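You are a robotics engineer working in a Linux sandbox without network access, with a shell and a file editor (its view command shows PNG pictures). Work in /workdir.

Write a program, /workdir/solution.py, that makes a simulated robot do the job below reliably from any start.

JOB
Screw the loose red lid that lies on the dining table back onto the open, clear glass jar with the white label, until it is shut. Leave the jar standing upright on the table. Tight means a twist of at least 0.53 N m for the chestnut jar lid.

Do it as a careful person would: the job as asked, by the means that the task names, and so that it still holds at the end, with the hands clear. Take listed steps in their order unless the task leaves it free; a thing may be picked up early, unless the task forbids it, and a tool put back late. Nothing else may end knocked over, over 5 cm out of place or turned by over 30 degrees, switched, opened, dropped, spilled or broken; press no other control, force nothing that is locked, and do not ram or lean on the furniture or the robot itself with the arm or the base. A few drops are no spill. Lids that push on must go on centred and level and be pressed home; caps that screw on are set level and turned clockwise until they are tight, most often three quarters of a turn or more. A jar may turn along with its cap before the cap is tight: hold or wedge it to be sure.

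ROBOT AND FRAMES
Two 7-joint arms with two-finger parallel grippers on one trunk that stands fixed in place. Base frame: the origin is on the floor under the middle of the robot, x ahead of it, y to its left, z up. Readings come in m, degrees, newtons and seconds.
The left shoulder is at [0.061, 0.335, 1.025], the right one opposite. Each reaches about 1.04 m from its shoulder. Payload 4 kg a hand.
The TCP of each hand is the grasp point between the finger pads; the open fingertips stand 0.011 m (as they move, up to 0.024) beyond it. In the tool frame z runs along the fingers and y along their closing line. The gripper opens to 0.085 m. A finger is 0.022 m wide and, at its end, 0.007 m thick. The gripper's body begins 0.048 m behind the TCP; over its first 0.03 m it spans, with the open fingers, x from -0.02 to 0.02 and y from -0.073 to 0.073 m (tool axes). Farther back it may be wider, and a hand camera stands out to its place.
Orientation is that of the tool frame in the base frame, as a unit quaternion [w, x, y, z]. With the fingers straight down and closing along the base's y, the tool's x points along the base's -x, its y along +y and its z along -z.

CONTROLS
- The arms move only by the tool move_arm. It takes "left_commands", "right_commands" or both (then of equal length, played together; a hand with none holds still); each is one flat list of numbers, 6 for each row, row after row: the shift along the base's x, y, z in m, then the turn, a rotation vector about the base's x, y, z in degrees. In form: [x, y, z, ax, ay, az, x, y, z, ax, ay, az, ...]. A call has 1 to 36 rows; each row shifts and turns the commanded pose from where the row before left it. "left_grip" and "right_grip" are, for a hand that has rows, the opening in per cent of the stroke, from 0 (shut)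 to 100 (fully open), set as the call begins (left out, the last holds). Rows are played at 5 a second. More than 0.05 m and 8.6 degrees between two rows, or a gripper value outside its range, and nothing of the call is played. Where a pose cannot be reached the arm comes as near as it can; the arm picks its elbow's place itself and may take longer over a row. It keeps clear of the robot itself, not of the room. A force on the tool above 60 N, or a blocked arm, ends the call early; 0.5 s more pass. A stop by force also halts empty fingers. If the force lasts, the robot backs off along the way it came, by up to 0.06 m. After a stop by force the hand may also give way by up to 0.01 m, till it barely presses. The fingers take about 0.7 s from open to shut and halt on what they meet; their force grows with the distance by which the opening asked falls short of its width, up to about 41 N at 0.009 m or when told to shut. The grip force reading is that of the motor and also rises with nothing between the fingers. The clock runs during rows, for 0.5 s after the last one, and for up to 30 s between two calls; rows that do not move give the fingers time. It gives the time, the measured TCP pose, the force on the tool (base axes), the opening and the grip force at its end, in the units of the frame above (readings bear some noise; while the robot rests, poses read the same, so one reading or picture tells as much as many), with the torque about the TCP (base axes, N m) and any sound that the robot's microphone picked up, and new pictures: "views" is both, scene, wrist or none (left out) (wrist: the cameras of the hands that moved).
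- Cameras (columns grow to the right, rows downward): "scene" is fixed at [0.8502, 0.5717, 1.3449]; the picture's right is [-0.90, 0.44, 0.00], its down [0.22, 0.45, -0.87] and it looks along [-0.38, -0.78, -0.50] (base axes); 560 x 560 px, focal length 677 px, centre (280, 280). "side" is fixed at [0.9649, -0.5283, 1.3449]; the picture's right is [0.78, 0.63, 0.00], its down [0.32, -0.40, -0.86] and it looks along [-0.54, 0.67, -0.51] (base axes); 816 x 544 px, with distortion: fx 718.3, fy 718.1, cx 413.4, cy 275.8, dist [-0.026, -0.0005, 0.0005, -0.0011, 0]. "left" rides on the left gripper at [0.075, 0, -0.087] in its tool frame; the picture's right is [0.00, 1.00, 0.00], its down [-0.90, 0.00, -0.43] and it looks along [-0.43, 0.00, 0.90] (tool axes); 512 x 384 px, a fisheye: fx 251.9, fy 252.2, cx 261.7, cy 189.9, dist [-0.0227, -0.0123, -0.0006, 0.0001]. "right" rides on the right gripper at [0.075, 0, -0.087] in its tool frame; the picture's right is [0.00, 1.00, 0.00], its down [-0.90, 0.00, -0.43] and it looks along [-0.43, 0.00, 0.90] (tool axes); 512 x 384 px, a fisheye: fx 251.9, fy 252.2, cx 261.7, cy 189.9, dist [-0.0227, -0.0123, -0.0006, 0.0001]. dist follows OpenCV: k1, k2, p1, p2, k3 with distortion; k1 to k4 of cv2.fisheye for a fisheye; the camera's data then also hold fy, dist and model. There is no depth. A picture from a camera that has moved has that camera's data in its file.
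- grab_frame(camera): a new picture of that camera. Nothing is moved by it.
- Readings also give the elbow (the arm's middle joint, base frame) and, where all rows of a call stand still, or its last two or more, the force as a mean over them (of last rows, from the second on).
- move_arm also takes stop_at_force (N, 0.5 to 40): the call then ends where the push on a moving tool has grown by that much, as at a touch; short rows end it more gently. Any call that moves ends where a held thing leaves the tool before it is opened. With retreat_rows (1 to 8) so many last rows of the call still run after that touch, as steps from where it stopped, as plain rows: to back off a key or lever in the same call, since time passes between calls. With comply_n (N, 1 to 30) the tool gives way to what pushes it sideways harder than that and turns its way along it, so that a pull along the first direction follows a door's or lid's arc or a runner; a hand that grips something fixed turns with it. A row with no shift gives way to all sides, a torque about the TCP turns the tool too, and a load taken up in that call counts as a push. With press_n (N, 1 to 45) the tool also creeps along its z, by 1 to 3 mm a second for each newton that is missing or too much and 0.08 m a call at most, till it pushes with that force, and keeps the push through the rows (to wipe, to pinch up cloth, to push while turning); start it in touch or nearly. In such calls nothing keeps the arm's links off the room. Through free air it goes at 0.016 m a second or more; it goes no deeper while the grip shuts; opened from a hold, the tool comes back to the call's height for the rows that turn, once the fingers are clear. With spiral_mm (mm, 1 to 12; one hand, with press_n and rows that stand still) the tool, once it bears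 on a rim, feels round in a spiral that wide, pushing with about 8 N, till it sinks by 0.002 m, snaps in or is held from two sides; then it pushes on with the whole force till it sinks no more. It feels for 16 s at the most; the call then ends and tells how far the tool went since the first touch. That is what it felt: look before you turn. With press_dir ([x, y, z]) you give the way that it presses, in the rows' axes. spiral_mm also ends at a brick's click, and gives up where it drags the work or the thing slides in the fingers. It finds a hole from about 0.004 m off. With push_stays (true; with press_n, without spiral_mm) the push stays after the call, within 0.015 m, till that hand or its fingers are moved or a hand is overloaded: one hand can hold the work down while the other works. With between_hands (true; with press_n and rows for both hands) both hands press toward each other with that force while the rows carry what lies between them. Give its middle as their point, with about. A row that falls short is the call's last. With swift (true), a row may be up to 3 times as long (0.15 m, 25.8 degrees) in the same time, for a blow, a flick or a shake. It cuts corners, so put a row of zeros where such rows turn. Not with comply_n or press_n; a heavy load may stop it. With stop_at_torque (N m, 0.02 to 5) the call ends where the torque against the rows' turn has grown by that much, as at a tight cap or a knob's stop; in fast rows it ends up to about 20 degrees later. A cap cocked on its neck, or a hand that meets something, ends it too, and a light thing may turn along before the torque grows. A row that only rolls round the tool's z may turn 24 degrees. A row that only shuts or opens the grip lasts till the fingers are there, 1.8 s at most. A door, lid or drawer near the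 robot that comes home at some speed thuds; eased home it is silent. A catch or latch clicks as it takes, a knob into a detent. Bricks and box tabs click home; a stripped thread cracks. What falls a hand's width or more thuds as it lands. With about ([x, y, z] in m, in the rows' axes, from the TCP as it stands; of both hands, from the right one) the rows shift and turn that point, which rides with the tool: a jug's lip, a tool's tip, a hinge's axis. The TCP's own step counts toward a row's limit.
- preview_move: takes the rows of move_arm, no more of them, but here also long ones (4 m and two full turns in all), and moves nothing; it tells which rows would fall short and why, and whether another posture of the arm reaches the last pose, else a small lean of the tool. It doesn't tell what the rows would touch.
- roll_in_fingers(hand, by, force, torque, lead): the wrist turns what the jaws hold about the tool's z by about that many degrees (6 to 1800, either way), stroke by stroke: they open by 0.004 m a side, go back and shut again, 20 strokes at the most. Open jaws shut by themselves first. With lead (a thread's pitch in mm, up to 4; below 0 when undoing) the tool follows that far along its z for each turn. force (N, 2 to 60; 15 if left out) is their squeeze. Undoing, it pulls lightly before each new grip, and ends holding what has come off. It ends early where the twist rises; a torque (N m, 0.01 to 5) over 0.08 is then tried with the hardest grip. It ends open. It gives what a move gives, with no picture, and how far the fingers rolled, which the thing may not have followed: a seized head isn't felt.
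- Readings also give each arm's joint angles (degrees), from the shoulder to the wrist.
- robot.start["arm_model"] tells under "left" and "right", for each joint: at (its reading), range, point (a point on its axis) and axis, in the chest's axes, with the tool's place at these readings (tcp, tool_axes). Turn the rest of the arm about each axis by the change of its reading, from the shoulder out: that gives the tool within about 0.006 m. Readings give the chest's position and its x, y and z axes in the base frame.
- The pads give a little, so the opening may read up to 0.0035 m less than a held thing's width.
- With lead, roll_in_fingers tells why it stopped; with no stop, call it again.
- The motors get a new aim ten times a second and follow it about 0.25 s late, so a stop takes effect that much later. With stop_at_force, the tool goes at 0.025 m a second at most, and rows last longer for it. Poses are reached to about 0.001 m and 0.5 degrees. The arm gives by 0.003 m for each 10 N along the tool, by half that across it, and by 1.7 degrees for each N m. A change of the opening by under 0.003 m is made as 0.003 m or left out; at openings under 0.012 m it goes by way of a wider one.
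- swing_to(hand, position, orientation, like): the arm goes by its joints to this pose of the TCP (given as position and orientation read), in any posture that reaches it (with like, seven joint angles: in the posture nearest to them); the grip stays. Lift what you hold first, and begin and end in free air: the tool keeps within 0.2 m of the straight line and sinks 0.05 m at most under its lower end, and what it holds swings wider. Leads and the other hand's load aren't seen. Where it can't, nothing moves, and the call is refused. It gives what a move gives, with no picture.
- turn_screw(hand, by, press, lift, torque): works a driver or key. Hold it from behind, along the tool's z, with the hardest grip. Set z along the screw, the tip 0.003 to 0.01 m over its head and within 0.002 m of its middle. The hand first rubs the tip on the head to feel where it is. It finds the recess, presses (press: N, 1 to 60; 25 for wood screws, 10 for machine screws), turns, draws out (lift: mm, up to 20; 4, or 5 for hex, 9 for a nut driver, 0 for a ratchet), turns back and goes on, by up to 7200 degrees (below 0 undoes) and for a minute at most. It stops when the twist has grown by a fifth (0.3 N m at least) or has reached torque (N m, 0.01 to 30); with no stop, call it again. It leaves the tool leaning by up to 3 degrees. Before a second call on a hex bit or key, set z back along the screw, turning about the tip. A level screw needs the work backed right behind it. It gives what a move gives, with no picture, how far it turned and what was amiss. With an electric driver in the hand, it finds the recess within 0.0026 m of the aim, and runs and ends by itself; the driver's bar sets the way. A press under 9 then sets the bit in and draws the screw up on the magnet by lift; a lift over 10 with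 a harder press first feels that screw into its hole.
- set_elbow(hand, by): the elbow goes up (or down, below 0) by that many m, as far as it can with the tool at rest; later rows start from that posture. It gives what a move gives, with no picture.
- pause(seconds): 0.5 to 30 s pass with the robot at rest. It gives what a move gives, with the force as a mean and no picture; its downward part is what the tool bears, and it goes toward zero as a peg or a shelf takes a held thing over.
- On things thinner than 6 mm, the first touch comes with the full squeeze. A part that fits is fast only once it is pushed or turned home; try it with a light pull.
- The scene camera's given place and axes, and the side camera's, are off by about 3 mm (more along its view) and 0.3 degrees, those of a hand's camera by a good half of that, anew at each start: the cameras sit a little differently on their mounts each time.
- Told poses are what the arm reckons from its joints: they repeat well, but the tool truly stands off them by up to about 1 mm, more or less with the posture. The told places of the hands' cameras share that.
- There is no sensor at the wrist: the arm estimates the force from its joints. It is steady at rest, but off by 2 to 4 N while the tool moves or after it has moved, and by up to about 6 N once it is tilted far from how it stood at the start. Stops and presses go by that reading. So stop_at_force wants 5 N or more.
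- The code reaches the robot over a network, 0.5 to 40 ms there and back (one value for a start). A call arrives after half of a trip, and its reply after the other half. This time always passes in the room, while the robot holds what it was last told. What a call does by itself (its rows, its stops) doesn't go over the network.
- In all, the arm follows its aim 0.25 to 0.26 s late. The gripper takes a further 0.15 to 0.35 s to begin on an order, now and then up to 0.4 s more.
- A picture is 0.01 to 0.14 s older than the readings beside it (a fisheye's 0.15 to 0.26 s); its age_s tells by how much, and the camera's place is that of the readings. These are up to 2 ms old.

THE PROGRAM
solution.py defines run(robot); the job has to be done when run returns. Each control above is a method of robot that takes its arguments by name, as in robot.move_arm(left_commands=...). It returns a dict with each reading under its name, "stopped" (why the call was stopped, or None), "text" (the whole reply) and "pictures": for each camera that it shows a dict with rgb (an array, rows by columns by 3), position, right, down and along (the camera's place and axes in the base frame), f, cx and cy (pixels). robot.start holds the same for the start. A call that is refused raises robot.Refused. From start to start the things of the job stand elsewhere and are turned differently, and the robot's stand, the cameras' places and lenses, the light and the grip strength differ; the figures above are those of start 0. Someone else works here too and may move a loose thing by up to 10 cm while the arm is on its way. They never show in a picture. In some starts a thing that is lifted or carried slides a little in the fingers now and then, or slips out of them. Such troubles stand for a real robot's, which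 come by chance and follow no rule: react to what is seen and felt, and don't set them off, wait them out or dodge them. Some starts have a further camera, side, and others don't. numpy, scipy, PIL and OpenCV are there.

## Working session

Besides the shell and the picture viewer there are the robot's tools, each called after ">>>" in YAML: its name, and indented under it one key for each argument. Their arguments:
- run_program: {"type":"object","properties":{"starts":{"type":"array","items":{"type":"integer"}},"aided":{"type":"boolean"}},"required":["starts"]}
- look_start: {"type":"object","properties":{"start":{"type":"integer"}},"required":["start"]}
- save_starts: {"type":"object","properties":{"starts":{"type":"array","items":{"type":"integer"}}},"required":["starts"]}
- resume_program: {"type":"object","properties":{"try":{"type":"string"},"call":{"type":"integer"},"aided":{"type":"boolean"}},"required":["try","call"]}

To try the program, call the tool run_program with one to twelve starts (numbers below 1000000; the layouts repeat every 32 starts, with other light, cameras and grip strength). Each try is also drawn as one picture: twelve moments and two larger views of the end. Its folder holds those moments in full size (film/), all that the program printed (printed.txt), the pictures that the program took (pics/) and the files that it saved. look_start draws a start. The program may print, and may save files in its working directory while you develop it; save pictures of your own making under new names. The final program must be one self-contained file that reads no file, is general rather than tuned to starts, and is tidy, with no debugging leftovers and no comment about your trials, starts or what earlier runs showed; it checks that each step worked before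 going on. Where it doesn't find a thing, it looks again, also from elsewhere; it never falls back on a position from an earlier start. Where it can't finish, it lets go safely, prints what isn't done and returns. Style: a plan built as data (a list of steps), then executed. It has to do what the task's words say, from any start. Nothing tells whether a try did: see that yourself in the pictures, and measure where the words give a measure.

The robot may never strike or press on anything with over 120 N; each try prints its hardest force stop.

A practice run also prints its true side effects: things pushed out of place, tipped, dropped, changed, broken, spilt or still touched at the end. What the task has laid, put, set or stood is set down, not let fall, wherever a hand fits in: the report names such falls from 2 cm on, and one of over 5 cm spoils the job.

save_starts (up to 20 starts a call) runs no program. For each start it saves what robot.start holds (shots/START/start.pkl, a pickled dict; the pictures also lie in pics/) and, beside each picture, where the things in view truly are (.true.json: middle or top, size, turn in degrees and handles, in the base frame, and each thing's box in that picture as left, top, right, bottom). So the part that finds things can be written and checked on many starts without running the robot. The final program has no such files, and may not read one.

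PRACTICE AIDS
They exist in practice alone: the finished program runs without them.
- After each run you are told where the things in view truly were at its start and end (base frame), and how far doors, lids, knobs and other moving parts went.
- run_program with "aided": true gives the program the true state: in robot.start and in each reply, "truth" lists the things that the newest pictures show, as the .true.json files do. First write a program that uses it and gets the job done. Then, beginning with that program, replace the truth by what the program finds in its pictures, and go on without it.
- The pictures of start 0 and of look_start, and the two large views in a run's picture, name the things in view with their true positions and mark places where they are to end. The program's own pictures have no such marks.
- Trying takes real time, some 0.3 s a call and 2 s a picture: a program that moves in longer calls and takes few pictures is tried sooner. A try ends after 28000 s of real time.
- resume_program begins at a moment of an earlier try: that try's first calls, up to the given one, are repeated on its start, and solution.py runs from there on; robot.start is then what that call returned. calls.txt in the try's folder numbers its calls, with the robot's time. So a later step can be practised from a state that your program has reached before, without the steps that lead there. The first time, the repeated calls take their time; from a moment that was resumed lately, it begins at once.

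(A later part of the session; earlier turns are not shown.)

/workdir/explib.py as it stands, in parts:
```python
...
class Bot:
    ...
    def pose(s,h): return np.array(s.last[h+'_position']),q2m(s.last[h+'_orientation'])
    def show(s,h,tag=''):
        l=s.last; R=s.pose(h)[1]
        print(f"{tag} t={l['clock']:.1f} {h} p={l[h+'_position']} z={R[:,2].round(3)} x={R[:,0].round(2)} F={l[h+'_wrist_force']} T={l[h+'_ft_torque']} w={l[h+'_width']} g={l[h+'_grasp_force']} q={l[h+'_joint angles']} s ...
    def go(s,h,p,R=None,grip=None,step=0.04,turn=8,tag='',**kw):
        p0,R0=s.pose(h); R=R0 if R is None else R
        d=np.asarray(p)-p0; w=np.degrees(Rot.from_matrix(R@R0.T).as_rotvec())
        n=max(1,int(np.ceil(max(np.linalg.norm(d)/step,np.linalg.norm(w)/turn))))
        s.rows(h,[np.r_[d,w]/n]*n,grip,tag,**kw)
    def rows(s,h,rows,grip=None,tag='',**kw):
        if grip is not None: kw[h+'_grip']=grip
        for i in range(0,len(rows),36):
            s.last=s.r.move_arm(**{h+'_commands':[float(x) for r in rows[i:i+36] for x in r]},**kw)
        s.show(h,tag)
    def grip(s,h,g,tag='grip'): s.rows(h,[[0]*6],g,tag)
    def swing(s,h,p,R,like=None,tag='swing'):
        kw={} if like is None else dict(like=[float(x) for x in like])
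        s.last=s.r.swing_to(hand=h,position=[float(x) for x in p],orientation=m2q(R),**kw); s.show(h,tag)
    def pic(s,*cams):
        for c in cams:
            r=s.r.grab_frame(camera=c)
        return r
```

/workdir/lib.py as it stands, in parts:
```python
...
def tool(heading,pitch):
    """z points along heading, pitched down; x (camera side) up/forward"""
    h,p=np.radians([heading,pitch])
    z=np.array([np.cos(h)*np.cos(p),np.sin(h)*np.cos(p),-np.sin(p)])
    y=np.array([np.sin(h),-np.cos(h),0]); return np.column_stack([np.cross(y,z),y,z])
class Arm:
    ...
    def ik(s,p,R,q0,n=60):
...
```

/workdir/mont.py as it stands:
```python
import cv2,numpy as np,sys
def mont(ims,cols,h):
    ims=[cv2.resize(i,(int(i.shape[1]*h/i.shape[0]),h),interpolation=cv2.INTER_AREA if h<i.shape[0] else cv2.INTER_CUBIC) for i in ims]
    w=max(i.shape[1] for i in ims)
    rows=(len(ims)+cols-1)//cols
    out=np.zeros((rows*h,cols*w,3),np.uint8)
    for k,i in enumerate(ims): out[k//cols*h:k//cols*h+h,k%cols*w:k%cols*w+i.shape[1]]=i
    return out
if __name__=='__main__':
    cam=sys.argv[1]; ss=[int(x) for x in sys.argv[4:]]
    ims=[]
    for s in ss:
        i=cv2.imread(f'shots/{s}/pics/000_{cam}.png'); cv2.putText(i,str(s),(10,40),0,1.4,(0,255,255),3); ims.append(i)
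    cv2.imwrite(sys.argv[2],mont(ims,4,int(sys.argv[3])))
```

```bash
cd /workdir/runs/003_start0; ls . pics film | head -120 | tr '\n' ' '; head -c 5000 printed.txt; cat calls.txt | cut -c1-150 | head -20
```

```text
.: calls.txt film film.png pics printed.txt solution.py  film: 00_0s.png 01_11s.png 02_18s.png 03_18s.png 04_19s.png 05_22s.png 06_29s.png 07_35s.png 08_36s.png 09_40s.png 10_42s.png 11_42s.png  pics: 000_left.json 000_left.png 000_right.json 000_right.png 000_scene.json 000_scene.png 000_side.json 000_side.png 003_left.json 003_left.png 005_left.json 005_left.png 007_left.json 007_left.png 009_left.json 009_left.png 013_left.json 013_left.png 014_scene.json 014_scene.png 016_left.json 016_left.png 017_scene.json 017_scene.png 019_left.json 019_left.png 020_scene.json 020_scene.png 023_right.json 023_right.png 025_right.json 025_right.png 027_right.json 027_right.png 029_right.json 029_right.png 032_right.json 032_right.png 033_scene.json 033_scene.png 036_right.json 036_right.png 038_right.json 038_right.png 039_scene.json 039_scene.png 040_left.json 040_left.png 042_right.json 042_right.png 043_left.json 043_left.png 044_scene.json 044_scene.png 045_side.json 045_side.png dict_keys(['stopped', 'text', 'clock', 'left_position', 'left_orientation', 'left_wrist_force', 'left_ft_torque', 'left_width', 'left_grasp_force', 'left_joint angles', 'left_elbow', 'right_position', 'right_orientation', 'right_wrist_force', 'right_ft_torque', 'right_width', 'right_grasp_force', 'right_joint angles', 'right_elbow', 'chest position', 'chest axes', 'truth', 'pictures', 'arm_model'])
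[{'name': 'chestnut jar', 'centre': [0.765, -0.018, 0.8], 'size': [0.072, 0.072, 0.1], 'yaw': -121.0, 'tilt': 0, 'foot_top_z': [0.75, 0.85]}, {'name': 'chestnut jar lid', 'centre': [0.707, 0.071, 0.757], 'size': [0.071, 0.069, 0.014], 'yaw': -45.0, 'tilt': 0, 'foot_top_z': [0.75, 0.764]}]
[ 26.9462  53.0388  11.8194  39.2397  -9.424   88.3298 -49.4959] 1.2053656997227436e-05
swing t=10.7 left p=[0.6566, 0.0712, 0.9571] z=[-0.002  0.006 -1.   ] x=[0.87 0.5  0.  ] F=[-1.3, 0.8, -1.5] T=[-0.08, -0.26, -0.17] w=0.0851 g=0.1 q=[27.5, 53.2, 13.5, 39.0, -10.6, 88.8, -48.8] stop=None
dict_keys(['stopped', 'text', 'taken', 'truth', 'pictures']) taken
 t=12.6 left p=[0.7071, 0.071, 0.8574] z=[ 0.002 -0.006 -1.   ] x=[ 0.86  0.5  -0.  ] F=[-1.0, -1.4, -2.3] T=[0.06, -0.09, -0.09] w=0.0851 g=0.1 q=[24.5, 65.6, 12.8, 30.3, -11.9, 84.6, -48.2] stop=None
 t=13.7 left p=[0.7073, 0.0698, 0.7969] z=[-0.    -0.006 -1.   ] x=[ 0.86  0.5  -0.  ] F=[-1.3, 0.3, -0.2] T=[-0.1, -0.41, -0.11] w=0.0851 g=0.1 q=[24.9, 68.3, 12.3, 35.6, -12.1, 76.7, -47.6] stop=None
 t=14.8 left p=[0.7074, 0.0703, 0.7962] z=[ 0.003 -0.003 -1.   ] x=[0.86 0.5  0.  ] F=[-2.1, 1.5, -2.3] T=[-0.21, -0.48, 0.08] w=0.0851 g=0.1 q=[25.0, 68.2, 12.4, 35.9, -11.9, 76.4, -47.6] stop=stopped in row 3 (left hand): the force on the tool changed by as much as was asked; the commanded pose now lies on the row's line, as far along as the tool got
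clock: 14.8
left_position: [0.7074, 0.0703, 0.7962]
left_orientation: [0.002, 0.966, 0.26, 0.001]
left_wrist_force: [-2.1, 1.5, -2.3]
left_ft_torque: [-0.21, -0.48, 0.08]
left_width: 0.0851
left_grasp_force: 0.1
left_joint angles: [25.0, 68.2, 12.4, 35.9, -11.9, 76.4, -47.6]
left_elbow: [0.417, 0.1701, 1.18]
right_position: [0.4219, -0.1835, 1.1233]
right_orientation: [0.0, 0.0, 1.0, 0.0]
right_wrist_force: [-0.1, 0.1, -0.6]
right_ft_torque: [-0.05, 0.02, -0.05]
right_width: 0.0851
right_grasp_force: 0.2
right_joint angles: [-15.1, 16.1, -50.8, 79.4, 12.5, 90.2, 145.5]
right_elbow: [0.1659, -0.367, 1.43]
left joints allow a turn about the tool's z of: [240.0, -130.0]
chest position: [0.0, -0.0001, 1.0248]
chest axes: [[1.0, 0.0, 0.0], [0.0, 1.0, 0.0], [0.0, 0.0, 1.0]]
stopped in row 3 (left hand): the force on the tool changed by as much as was asked; the commanded pose now lies on the row's line, as far along as the tool got
 t=15.6 left p=[0.7077, 0.0696, 0.8017] z=[-0.002 -0.001 -1.   ] x=[ 0.87  0.5  -0.  ] F=[-0.2, -0.9, -1.0] T=[0.13, -0.08, -0.09] w=0.0851 g=0.1 q=[24.9, 68.4, 12.4, 34.3, -11.9, 78.0, -47.8] stop=None
grip t=18.1 left p=[0.7078, 0.0706, 0.8004] z=[-0.002  0.001 -1.   ] x=[ 0.86  0.5  -0.  ] F=[-0.9, -0.4, -1.4] T=[0.05, -0.21, 0.0] w=0.0 g=32.9 q=[24.9, 68.6, 12.5, 34.3, -11.8, 78.1, -47.8] stop=None
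 t=18.9 left p=[0.7075, 0.0706, 0.8196] z=[-0.002  0.001 -1.   ] x=[ 0.86  0.5  -0.  ] F=[0.2, -0.2, -1.1] T=[0.15, -0.11, -0.01] w=0.0 g=32.8 q=[24.8, 67.7, 12.5, 32.7, -11.7, 80.5, -48.1] stop=None
 t=21.6 left p=[0.5506, 0.2699, 0.9012] z=[-0.002  0.001 -1.   ] x=[ 0.86  0.5  -0.  ] F=[-0.9, 0.6, -0.8] T=[0.0, -0.13, -0.17] w=0.0 g=33.0 q=[14.9, 33.1, 12.6, 89.5, -7.9, 58.5, -30.1] stop=None
[ 17.1373  30.0363  -6.7553 125.8894  -0.5779 -30.7029   4.4168] 3.105355307957878e-06
swing t=29.4 right p=[0.6018, -0.0938, 0.9263] z=[ 0.742  0.345 -0.575] x=[0.52 0.25 0.82] F=[0.5, -1.8, -1.4] T=[0.0, -0.19, 0.2] w=0.0851 g=0.1 q=[16.6, 30.1, -7.6, 125.7, -1.4, -30.4, 5.5] stop=None
 t=31.2 right p=[0.6313, -0.0809, 0.8118] z=[ 0.891  0.419 -0.174] x=[0.16 0.07 0.98] F=[0.3, -2.1, -0.9] T=[-0.2, -0.33, 0.19] w=0.0851 g=0.1 q=[16.7, 70.2, -6.4, 124.1, 5.1, -93.5, 7.2] stop=None
 t=32.1 right p=[0.6931, -0.0516, 0.7978] z=[ 0.892  0.418 -0.171] x=[0.16 0.07 0.99] F=[0.3, -2.6, 0.0] T=[-0.23, -0.22, 0.34] w=0.0851 g=0.1 q=[17.4, 71.0, -6.7, 111.0, 4.3, -81.5, 6.4] stop=None
 t=33.6 right p=[0.7654, -0.0177, 0.787] z=[ 0.893  0.412 -0.18 ] x=[0.16 0.08 0.98] F=[-2.2, -3.8, 3.8] T=[-0.31, 0.04, 0.3] w=0.0851 g=0.0 q=[18.6, 73.1, -6.8, 95.1, 3.1, -67.3, 6.0] stop=None
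grip t=35.5 right p=[0.7653, -0.0182, 0.7871] z=[ 0.893  0.413 -0.181] x=[0.16 0.08 0.98] F=[1.0, -2.6, 3.7] T=[-0.13, -0.48, 0.43] w=0.0703 g=40.1 q=[18.5, 73.1, -6.7, 95.2, 3.4, -67.4, 5.9] stop=None
 t=36.4 right p=[0.7647, -0.0177, 0.7918] z=[ 0.894  0.414 -0.171] x=[0.15 0.08 0.99] F=[1.6, -4.3, -3.4] T=[-0.13, -0.39, 0.55] w=0.0703 g=40.6 q=[18.6, 72.8, -6.7, 95.5, 3.3, -68.0, 6.1] stop=None
 t=39.0 right p=[0.6395, 0.1307, 0.7962] z=[ 0.699  0.694 -0.171] x=[0.12 0.12 0.99] F=[1.3, -2.7, -2.5] T=[-0.09, -0.27, 0.23] w=0.0703 g=40.4 q=[27.0, 72.0, -9.9,1 10.7 s swing_to
2 10.8 s grab_frame
3 12.6 s move_arm
4 12.6 s grab_frame
5 13.7 s move_arm
6 13.7 s grab_frame
7 14.8 s move_arm
8 14.8 s grab_frame
9 15.6 s move_arm
10 18.1 s move_arm
11 18.1 s grab_frame
12 18.1 s grab_frame
13 18.9 s move_arm
14 18.9 s grab_frame
15 18.9 s grab_frame
16 21.6 s move_arm
17 21.6 s grab_frame
18 21.7 s grab_frame
19 29.4 s swing_to
20 29.5 s grab_frame
```

View /workdir/runs/003_start0/film.png

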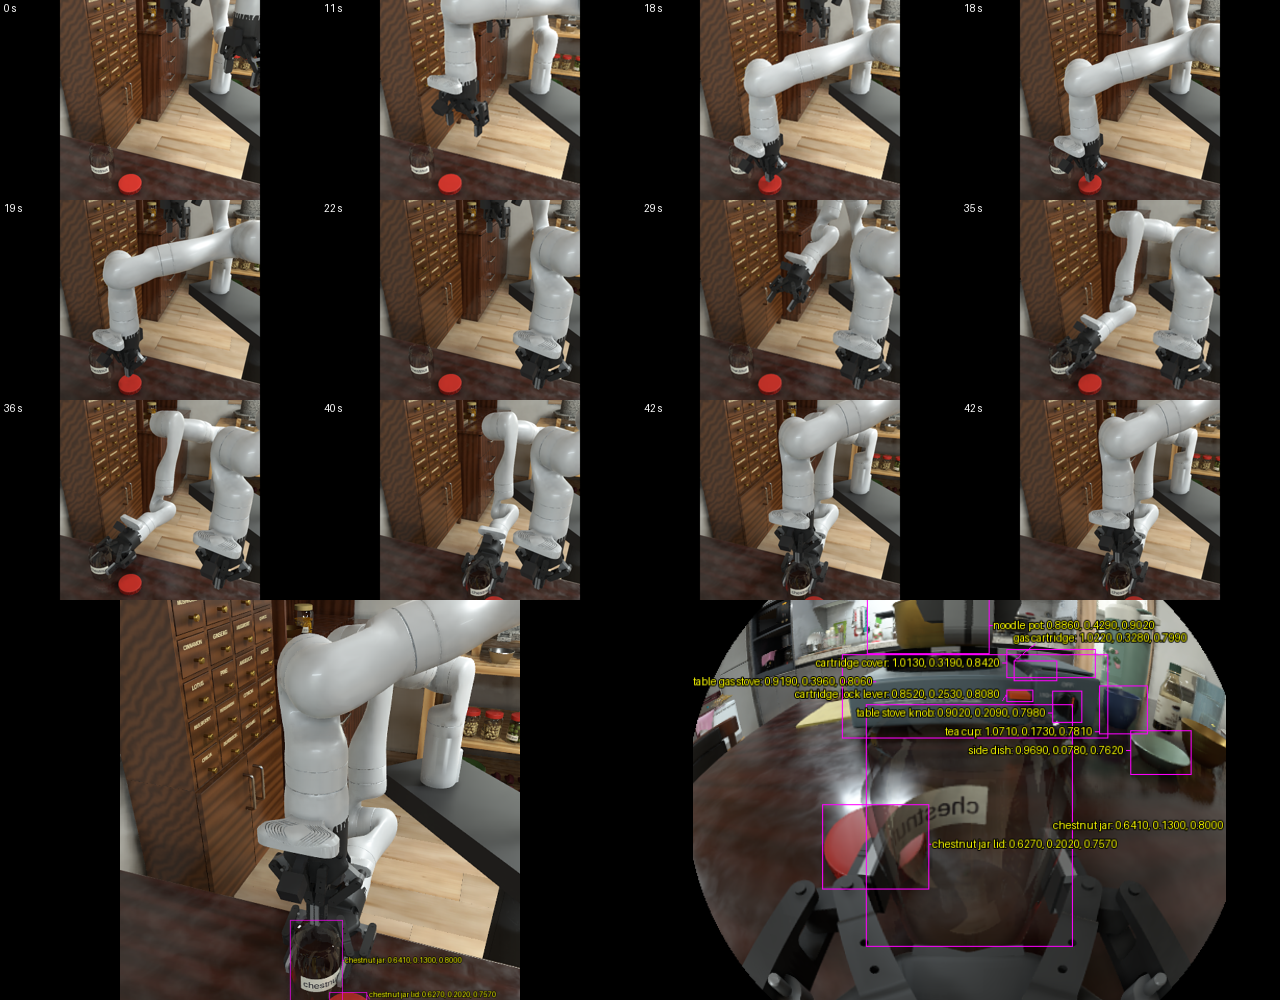

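```bash
cd /workdir; cat > m2.py <<'E'
import sys,cv2,glob,numpy as np
from mont import mont
run=glob.glob(f'runs/{sys.argv[1]}_*')[0]; cols=int(sys.argv[2]); h=int(sys.argv[3]); ims=[]
for n in sys.argv[4:]:
    for f in sorted(glob.glob(f'{run}/pics/{n}*.png')):
        i=cv2.imread(f); i=(255*(i/255.)**0.8).astype(np.uint8); cv2.putText(i,f.split('/')[-1][:-4],(5,20),0,0.6,(0,255,255),2); ims.append(i)
cv2.imwrite('view/a.png',mont(ims,cols,h))
E
python3 m2.py 003 3 480 003 005 007 023 025 027 029 038 043
```

```text
(no output)
```

View /workdir/view/a.png

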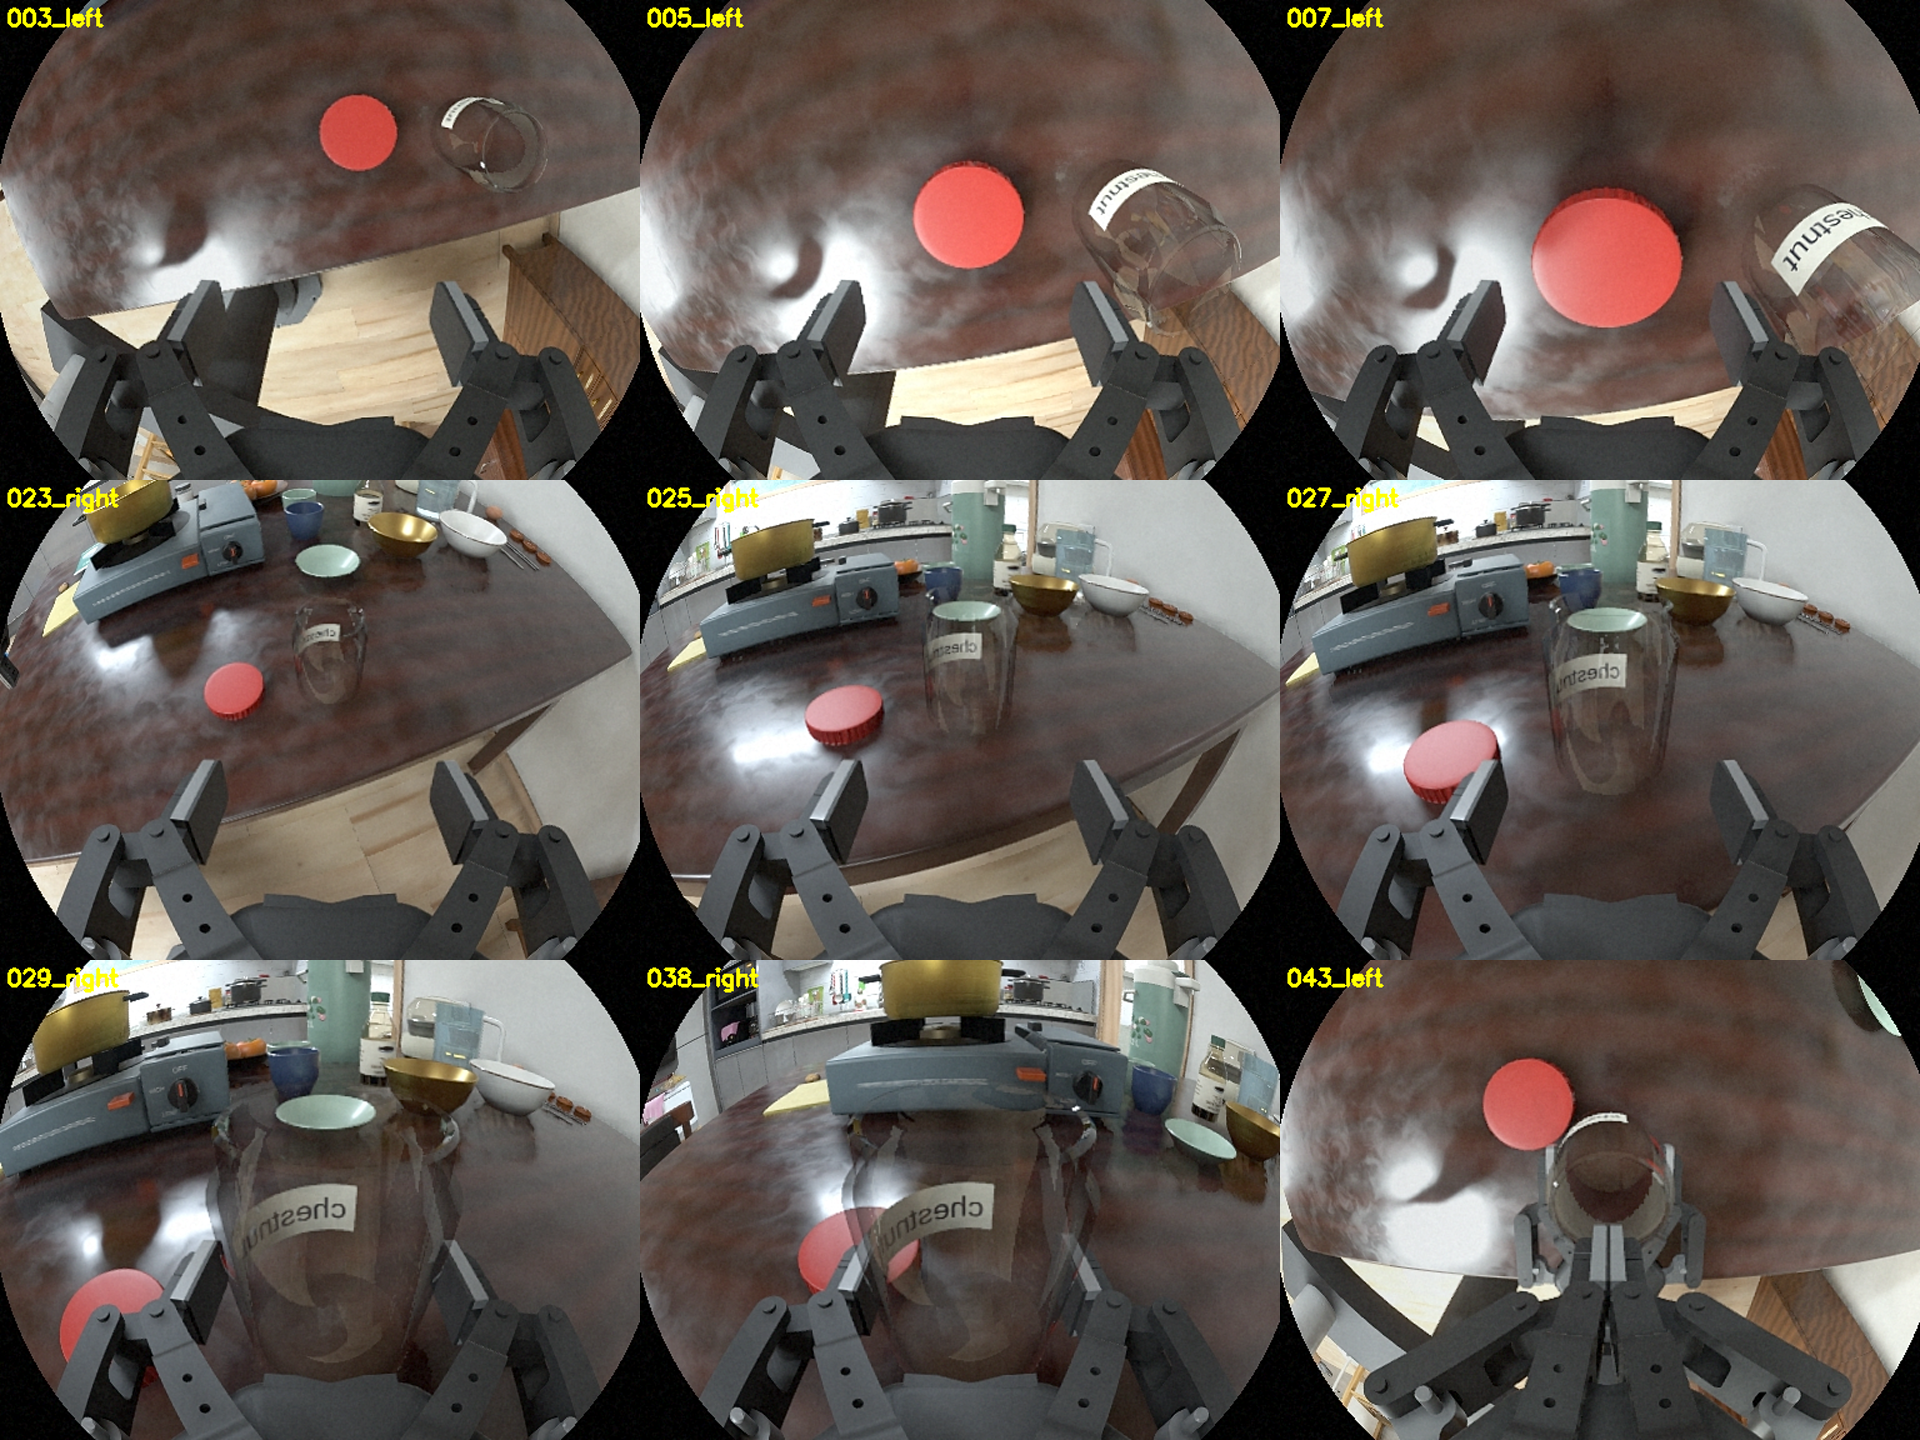

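```bash
cd /workdir; cat > exp.py <<'E'
def tr(r,name='chestnut jar lid'):
    for t in r.get('truth') or []:
        if t['name'] in ('chestnut jar','chestnut jar lid'): print('     ',{k:v for k,v in t.items() if k not in('size',)})
def run(robot):
    b=Bot(robot)
    th={t['name']:t for t in robot.start['truth']}
    jar=np.array(th['chestnut jar']['centre']); lid=np.array(th['chestnut jar lid']['centre'])
    RA=Arm(robot.start,'right'); LA=Arm(robot.start,'left')
    RL=tool(45,90)
    p=lid+[-0.05,0,0.2]; q,e=LA.ik(p,RL,[20,40,0,70,0,70,0]); print(q,e)
    b.swing('left',p,RL,q)
    b.go('left',lid+[0,0,0.1],RL)
    b.go('left',lid+[0,0,0.04],RL)
    b.go('left',np.r_[lid[:2],0.769],RL,step=0.005)
    b.grip('left',0); tr(b.pic('left'))
    b.go('left',b.pose('left')[0]+[0,0,0.02]); tr(b.pic('left'))
    b.go('left',[0.55,0.27,0.90]); tr(b.pic('left'))
    R=tool(25,35); p=jar-0.22*R[:,2]; q,e=RA.ik(p,R,[0,50,0,90,0,-50,0]); print(q,e)
    b.swing('right',p,R,q)
    R=tool(25,10); g=np.r_[jar[:2],0.792]
    b.go('right',g-0.15*R[:,2],R)
    b.go('right',g,R,step=0.02)
    b.grip('right',0)
    b.go('right',g+[0,0,0.01],R,step=0.02)
    R=tool(45,10); g=np.array([0.64,0.13,0.792])
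    b.go('right',g+[0,0,0.01],R,step=0.02)
    b.go('right',g,R,step=0.02)
    RL=tool(45,90)
    b.go('left',[0.64,0.13,0.90],RL); tr(b.pic('right','left'))
    b.go('left',[0.64,0.13,0.875],RL,step=0.005); tr(b.pic('right','left','side'))
    for i in range(12):
        b.rows('left',[[0,0,-0.0015,0,0,0],[0]*6,[0]*6,[0]*6])
        if b.last['left_wrist_force'][2]>8: break
    b.show('right')
    tr(b.pic('right'))
E
cat lib.py explib.py exp.py > solution.py
```

```text
(no output)
```

>>> run_program:
  starts: [0]
  aided: true

```text
start 0: the program ran to its end; ended at 56 s after 34 calls; force stops 0; side effects: nut jar was pushed out of place; nut jar is still touched; nut jar/cap is still touched; picture: runs/004_start0/film.png
truly, at the start (base frame, m): chestnut jar middle [0.765, -0.018, 0.8], turned -121.0 degrees; chestnut jar lid middle [0.707, 0.071, 0.757], turned -45.0 degrees
truly, at the end (base frame, m): chestnut jar middle [0.644, 0.135, 0.8], turned -111.0 degrees; chestnut jar lid middle [0.639, 0.129, 0.857], turned -45.0 degrees; cartridge lock lever middle [0.852, 0.253, 0.808], slid to 0.0 (shut 0.0, open 0.024); table stove knob middle [0.902, 0.209, 0.798], turned to 0.0 degrees (shut 0.0, open 140.0); side dish middle [0.969, 0.078, 0.762], turned -45.0 degrees; table gas stove middle [0.919, 0.396, 0.806], turned -45.0 degrees; noodle pot middle [0.886, 0.429, 0.902], turned -45.0 degrees; cartridge cover middle [1.013, 0.319, 0.842], turned to -0.0 degrees (shut 0.0, open 110.0); tea cup middle [1.071, 0.173, 0.781], turned -45.0 degrees; gas cartridge middle [1.022, 0.328, 0.799], turned -45.0 degrees
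truly, parts that move: cartridge lock lever slides from 0 (shut) to 24 (open) mm: 0 at the start, 0 to 0 on the way, 0 at the end; table stove knob turns from 0 (shut) to 140 (open) degrees: 0 at the start, 0 to 0 on the way, 0 at the end; cartridge cover turns from 0 (shut) to 110 (open) degrees: -0 at the start, -0 to -0 on the way, -0 at the end
one
      {'name': 'chestnut jar', 'centre': [0.644, 0.134, 0.8], 'yaw': -111.0, 'tilt': 0, 'foot_top_z': [0.75, 0.85]}
      {'name': 'chestnut jar lid', 'centre': [0.639, 0.129, 0.865], 'yaw': -45.0, 'tilt': 0, 'foot_top_z': [0.857, 0.872]}
 t=45.1 left p=[0.6397, 0.1301, 0.8747] z=[ 0.002 -0.004 -1.   ] x=[ 0.71  0.71 -0.  ] F=[1.0, 0.2, -0.9] T=[-0.06, 0.01, -0.11] w=0.0703 g=40.7 q=[24.9, 49.7, 13.5, 62.1, -11.2, 69.3, -57.1] stop=None
 t=46.4 left p=[0.6396, 0.13, 0.8737] z=[ 0.002 -0.004 -1.   ] x=[ 0.71  0.71 -0.  ] F=[0.6, 0.8, -1.3] T=[-0.06, -0.01, -0.1] w=0.0703 g=40.6 q=[24.9, 49.7, 13.5, 62.2, -11.2, 69.2, -57.1] stop=None
 t=47.7 left p=[0.6392, 0.1301, 0.8721] z=[ 0.002 -0.004 -1.   ] x=[ 0.71  0.71 -0.  ] F=[-0.4, 0.2, -1.3] T=[-0.18, -0.19, -0.17] w=0.0703 g=40.8 q=[24.9, 49.8, 13.5, 62.4, -11.2, 68.9, -57.1] stop=None
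 t=49.0 left p=[0.6397, 0.1297, 0.8704] z=[ 0.002 -0.004 -1.   ] x=[ 0.71  0.71 -0.  ] F=[-1.5, -1.0, -0.7] T=[-0.05, -0.3, -0.15] w=0.0703 g=40.4 q=[24.9, 49.9, 13.4, 62.4, -11.3, 68.7, -57.1] stop=None
 t=50.3 left p=[0.6396, 0.1297, 0.8685] z=[ 0.002 -0.004 -1.   ] x=[ 0.71  0.71 -0.  ] F=[-0.1, -0.7, 0.9] T=[-0.06, -0.15, -0.05] w=0.0703 g=40.7 q=[24.9, 50.0, 13.4, 62.6, -11.3, 68.5, -57.1] stop=None
 t=51.6 left p=[0.6395, 0.1297, 0.8685] z=[ 0.001 -0.002 -1.   ] x=[ 0.71  0.71 -0.  ] F=[0.5, -0.5, 2.4] T=[-0.01, -0.14, -0.07] w=0.0703 g=40.9 q=[25.0, 50.0, 13.5, 62.7, -11.2, 68.4, -57.1] stop=None
 t=53.0 left p=[0.6396, 0.1298, 0.8683] z=[ 0.001 -0.002 -1.   ] x=[ 0.71  0.71 -0.  ] F=[-0.7, -1.0, 5.3] T=[0.06, -0.15, -0.03] w=0.0703 g=40.0 q=[25.0, 50.0, 13.5, 62.7, -11.2, 68.4, -57.2] stop=None
 t=54.3 left p=[0.6398, 0.1297, 0.8682] z=[ 0.004  0.002 -1.   ] x=[0.71 0.71 0.  ] F=[-0.6, -0.2, 6.6] T=[0.12, -0.13, -0.03] w=0.0703 g=40.8 q=[25.1, 50.0, 13.6, 62.7, -11.1, 68.3, -57.3] stop=None
 t=55.6 left p=[0.64, 0.1296, 0.8681] z=[ 0.004  0.002 -1.   ] x=[0.7  0.71 0.  ] F=[-1.0, -0.1, 8.2] T=[0.16, -0.12, -0.02] w=0.0703 g=40.4 q=[25.2, 50.1, 13.6, 62.6, -11.1, 68.3, -57.4] stop=None
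 t=55.6 right p=[0.6413, 0.1323, 0.8039] z=[ 0.692  0.702 -0.167] x=[0.11 0.12 0.99] F=[1.6, -4.9, 13.7] T=[-0.29, -0.15, 0.39] w=0.0668 g=40.0 q=[27.5, 71.0, -8.7, 101.1, 14.0, -70.5, 6.4] stop=None
      {'name': 'chestnut jar', 'centre': [0.644, 0.135, 0.8], 'yaw': -111.0, 'tilt': 0, 'foot_top_z': [0.75, 0.85]}
      {'name': 'chestnut jar lid', 'centre': [0.639, 0.129, 0.857], 'yaw': -45.0, 'tilt': 0, 'foot_top_z': [0.849, 0.864]}
```

```bash
cd /workdir; head -32 runs/004_start0/printed.txt | cut -c1-230; ls runs/004_start0/pics/*.png | xargs -n1 basename | tr '\n' ' '; python3 m2.py 004 3 480 0[1-9]*left 0[1-9]*right
```

```text
[ 27.9244  53.134   15.0239  39.3195 -11.9735  88.5346 -63.465 ] 5.475363061351859e-06
swing t=11.4 left p=[0.657, 0.0711, 0.9567] z=[-0.006 -0.002 -1.   ] x=[ 0.71  0.7  -0.01] F=[-0.4, 0.3, 0.4] T=[-0.16, -0.2, 0.0] w=0.0851 g=0.1 q=[27.8, 53.4, 15.0, 38.8, -12.2, 89.0, -63.2] stop=None
 t=13.3 left p=[0.7072, 0.071, 0.8582] z=[ 0.004 -0.    -1.   ] x=[0.71 0.71 0.  ] F=[-0.9, 1.3, -2.2] T=[-0.24, -0.21, -0.03] w=0.0851 g=0.0 q=[25.1, 65.4, 14.5, 30.7, -13.1, 84.4, -62.8] stop=None
 t=14.4 left p=[0.7062, 0.0704, 0.7965] z=[-0.001  0.002 -1.   ] x=[0.71 0.71 0.  ] F=[-1.7, 0.2, -0.7] T=[-0.13, -0.27, 0.15] w=0.0851 g=0.2 q=[25.5, 68.4, 14.1, 35.6, -13.3, 77.0, -62.3] stop=None
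 t=16.8 left p=[0.7069, 0.0723, 0.7681] z=[-0.001  0.002 -1.   ] x=[0.71 0.71 0.  ] F=[0.6, 0.2, 0.5] T=[-0.01, 0.04, -0.2] w=0.0851 g=0.0 q=[25.4, 70.2, 13.9, 36.9, -13.4, 74.0, -62.0] stop=None
grip t=18.7 left p=[0.707, 0.0722, 0.7685] z=[-0.001  0.002 -1.   ] x=[0.71 0.71 0.  ] F=[0.6, 0.3, 0.5] T=[-0.03, 0.03, -0.2] w=0.0703 g=40.9 q=[25.4, 70.1, 13.9, 36.9, -13.4, 74.0, -62.0] stop=None
      {'name': 'chestnut jar', 'centre': [0.768, -0.02, 0.8], 'yaw': -122.0, 'tilt': 0, 'foot_top_z': [0.75, 0.85]}
      {'name': 'chestnut jar lid', 'centre': [0.706, 0.072, 0.757], 'yaw': -45.0, 'tilt': 0, 'foot_top_z': [0.75, 0.764]}
 t=19.6 left p=[0.7074, 0.072, 0.788] z=[-0.001  0.002 -1.   ] x=[0.71 0.71 0.  ] F=[-1.0, 0.5, 0.6] T=[0.07, -0.3, -0.01] w=0.0703 g=39.9 q=[25.4, 68.9, 14.0, 35.9, -13.3, 76.1, -62.2] stop=None
      {'name': 'chestnut jar', 'centre': [0.768, -0.02, 0.8], 'yaw': -122.0, 'tilt': 0, 'foot_top_z': [0.75, 0.85]}
      {'name': 'chestnut jar lid', 'centre': [0.706, 0.072, 0.777], 'yaw': -45.0, 'tilt': 0, 'foot_top_z': [0.77, 0.784]}
 t=22.3 left p=[0.5502, 0.2697, 0.9001] z=[-0.001  0.002 -1.   ] x=[0.71 0.71 0.  ] F=[-1.8, -0.1, -1.9] T=[0.2, -0.34, -0.11] w=0.0703 g=40.3 q=[16.2, 33.1, 14.6, 89.9, -9.1, 58.2, -44.2] stop=None
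      {'name': 'chestnut jar', 'centre': [0.768, -0.02, 0.8], 'yaw': -122.0, 'tilt': 0, 'foot_top_z': [0.75, 0.85]}
      {'name': 'chestnut jar lid', 'centre': [0.549, 0.269, 0.889], 'yaw': -45.0, 'tilt': 0, 'foot_top_z': [0.882, 0.896]}
[ 17.1373  30.0363  -6.7553 125.8894  -0.5779 -30.7029   4.4168] 3.105355307957878e-06
swing t=30.1 right p=[0.6016, -0.0944, 0.9264] z=[ 0.743  0.348 -0.571] x=[0.52 0.25 0.82] F=[0.4, -3.9, -2.3] T=[0.28, -0.43, 0.41] w=0.0851 g=0.1 q=[16.8, 30.1, -7.1, 126.0, -0.5, -31.1, 4.8] stop=None
 t=31.7 right p=[0.6317, -0.08, 0.819] z=[ 0.891  0.416 -0.18 ] x=[0.16 0.07 0.98] F=[0.8, -3.0, -0.3] T=[-0.08, -0.31, 0.39] w=0.0851 g=0.0 q=[17.7, 68.6, -5.3, 124.6, 4.5, -92.5, 5.8] stop=None
 t=34.2 right p=[0.7648, -0.0175, 0.7904] z=[ 0.894  0.416 -0.168] x=[0.15 0.07 0.99] F=[1.0, -2.6, -0.3] T=[-0.23, -0.3, 0.37] w=0.0851 g=0.1 q=[19.4, 73.0, -5.5, 95.4, 3.3, -68.3, 4.7] stop=None
grip t=36.0 right p=[0.7648, -0.0177, 0.7904] z=[ 0.894  0.416 -0.168] x=[0.15 0.07 0.99] F=[1.2, -2.4, -0.2] T=[-0.26, -0.28, 0.34] w=0.0703 g=40.8 q=[19.4, 73.0, -5.5, 95.4, 3.3, -68.3, 4.8] stop=None
 t=36.7 right p=[0.7649, -0.0185, 0.802] z=[ 0.892  0.418 -0.175] x=[0.16 0.07 0.98] F=[1.3, -1.9, -2.2] T=[-0.2, -0.31, 0.23] w=0.0703 g=40.2 q=[19.1, 71.2, -5.7, 96.4, 3.4, -67.1, 4.5] stop=None
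 t=39.7 right p=[0.64, 0.1302, 0.8041] z=[ 0.701  0.692 -0.171] x=[0.12 0.12 0.99] F=[4.0, -3.4, 2.6] T=[-0.18, 0.0, 0.39] w=0.0668 g=39.9 q=[27.7, 70.8, -8.8, 101.8, 13.0, -70.8, 6.7] stop=None
 t=40.5 right p=[0.6408, 0.1316, 0.8039] z=[ 0.692  0.702 -0.169] x=[0.12 0.12 0.99] F=[0.2, -6.6, 14.5] T=[-0.28, -0.13, 0.37] w=0.0668 g=40.2 q=[27.5, 70.9, -8.7, 101.3, 14.0, -70.5, 6.4] stop=None
 t=42.0 left p=[0.64, 0.1293, 0.8987] z=[-0.002  0.004 -1.   ] x=[0.71 0.71 0.  ] F=[-2.6, 0.7, -0.3] T=[-0.18, -0.64, 0.05] w=0.0703 g=40.5 q=[25.1, 48.6, 13.9, 59.6, -10.7, 73.0, -57.7] stop=None
      {'name': 'chestnut jar', 'centre': [0.644, 0.134, 0.8], 'yaw': -111.0, 'tilt': 0, 'foot_top_z': [0.75, 0.85]}
      {'name': 'chestnut jar lid', 'centre': [0.639, 0.129, 0.888], 'yaw': -45.0, 'tilt': 0, 'foot_top_z': [0.881, 0.895]}
 t=43.7 left p=[0.6395, 0.1295, 0.8762] z=[-0.    -0.004 -1.   ] x=[ 0.71  0.71 -0.  ] F=[-0.7, 0.1, 0.5] T=[-0.14, -0.17, -0.01] w=0.0703 g=40.5 q=[24.9, 49.6, 13.5, 62.0, -11.2, 69.5, -57.2] stop=None
      {'name': 'chestnut jar', 'centre': [0.644, 0.134, 0.8], 'yaw': -111.0, 'tilt': 0, 'foot_top_z': [0.75, 0.85]}
      {'name': 'chestnut jar lid', 'centre': [0.639, 0.129, 0.865], 'yaw': -45.0, 'tilt': 0, 'foot_top_z': [0.857, 0.872]}
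 t=45.1 left p=[0.6397, 0.1301, 0.8747] z=[ 0.002 -0.004 -1.   ] x=[ 0.71  0.71 -0.  ] F=[1.0, 0.2, -0.9] T=[-0.06, 0.01, -0.11] w=0.0703 g=40.7 q=[24.9, 49.7, 13.5, 62.1, -11.2, 69.3, -57.1] stop=None
 t=46.4 left p=[0.6396, 0.13, 0.8737] z=[ 0.002 -0.004 -1.   ] x=[ 0.71  0.71 -0.  ] F=[0.6, 0.8, -1.3] T=[-0.06, -0.01, -0.1] w=0.0703 g=40.6 q=[24.9, 49.7, 13.5, 62.2, -11.2, 69.2, -57.1] stop=None
 t=47.7 left p=[0.6392, 0.1301, 0.8721] z=[ 0.002 -0.004 -1.   ] x=[ 0.71  0.71 -0.  ] F=[-0.4, 0.2, -1.3] T=[-0.18, -0.19, -0.17] w=0.0703 g=40.8 q=[24.9, 49.8, 13.5, 62.4, -11.2, 68.9, -57.1] stop=None
 t=49.0 left p=[0.6397, 0.1297, 0.8704] z=[ 0.002 -0.004 -1.   ] x=[ 0.71  0.71 -0.  ] F=[-1.5, -1.0, -0.7] T=[-0.05, -0.3, -0.15] w=0.0703 g=40.4 q=[24.9, 49.9, 13.4, 62.4, -11.3, 68.7, -57.1] stop=None
000_left.png 000_right.png 000_scene.png 000_side.png 008_left.png 010_left.png 013_left.png 025_right.png 026_left.png 028_right.png 029_left.png 030_side.png 042_right.png 
```

View /workdir/view/a.png

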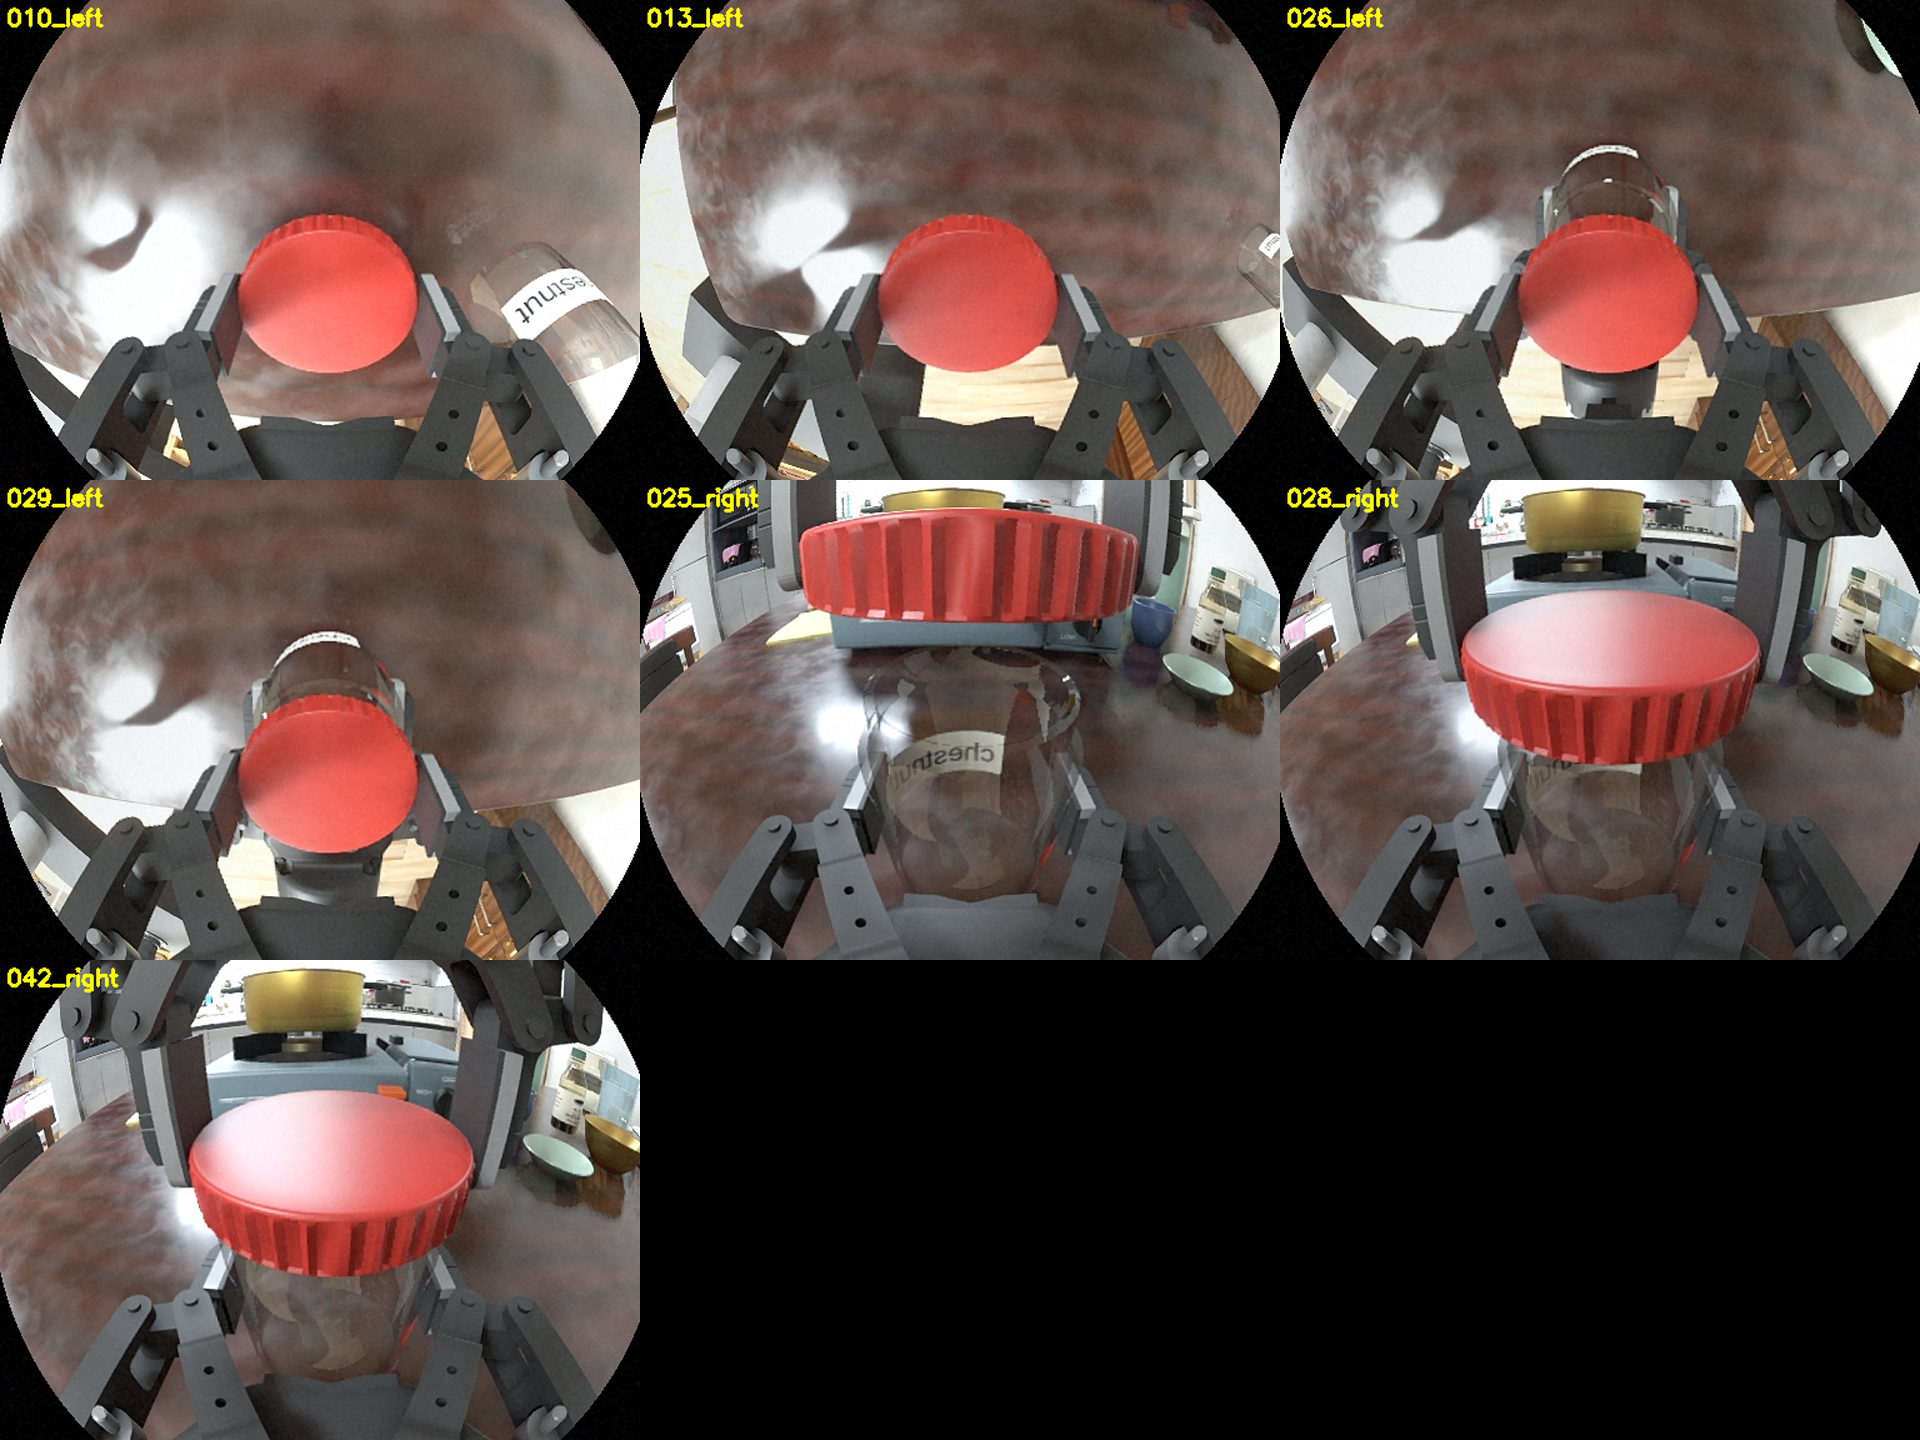

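```bash
cd /workdir; tail -3 runs/004_start0/calls.txt; cat > exp.py <<'E'
def tr(r):
    o={}
    for t in r.get('truth') or []:
        if t['name'] in ('chestnut jar','chestnut jar lid'): print('     ',{k:v for k,v in t.items() if k not in('size','box')}); o[t['name']]=np.array(t['centre'])
    return o
def run(robot):
    b=Bot(robot); b.last=robot.pause(seconds=0.5)
    b.go('left',b.pose('left')[0]+[0,0,0.015])
    b.grip('right',100); b.show('right')
    t=tr(b.pic('right')); jar=t['chestnut jar']
    b.go('right',np.r_[jar[:2],0.792],tool(45,10))
    b.grip('right',0)
    t=tr(b.pic('right')); jar=t['chestnut jar']; off=b.pose('left')[0]-t['chestnut jar lid']
    RL=tool(45,90)
    for dx in (0.0,0.002,0.003,0.004,-0.003):
        print('OFFSET',dx)
        p=np.r_[jar[:2]+off[:2]+[dx,0],0.873]
        b.go('left',p,RL,step=0.005)
        for i in range(10):
            b.rows('left',[[0,0,-0.002,0,0,0],[0]*6,[0]*6,[0]*6])
            if b.last['left_wrist_force'][2]>5: break
        tr(b.pic('right'))
        b.go('left',p+[0,0,0.003],RL,step=0.005)
E
cat lib.py explib.py exp.py > solution.py
```

```text
32 54.3 s move_arm
33 55.6 s move_arm
34 55.6 s grab_frame
```

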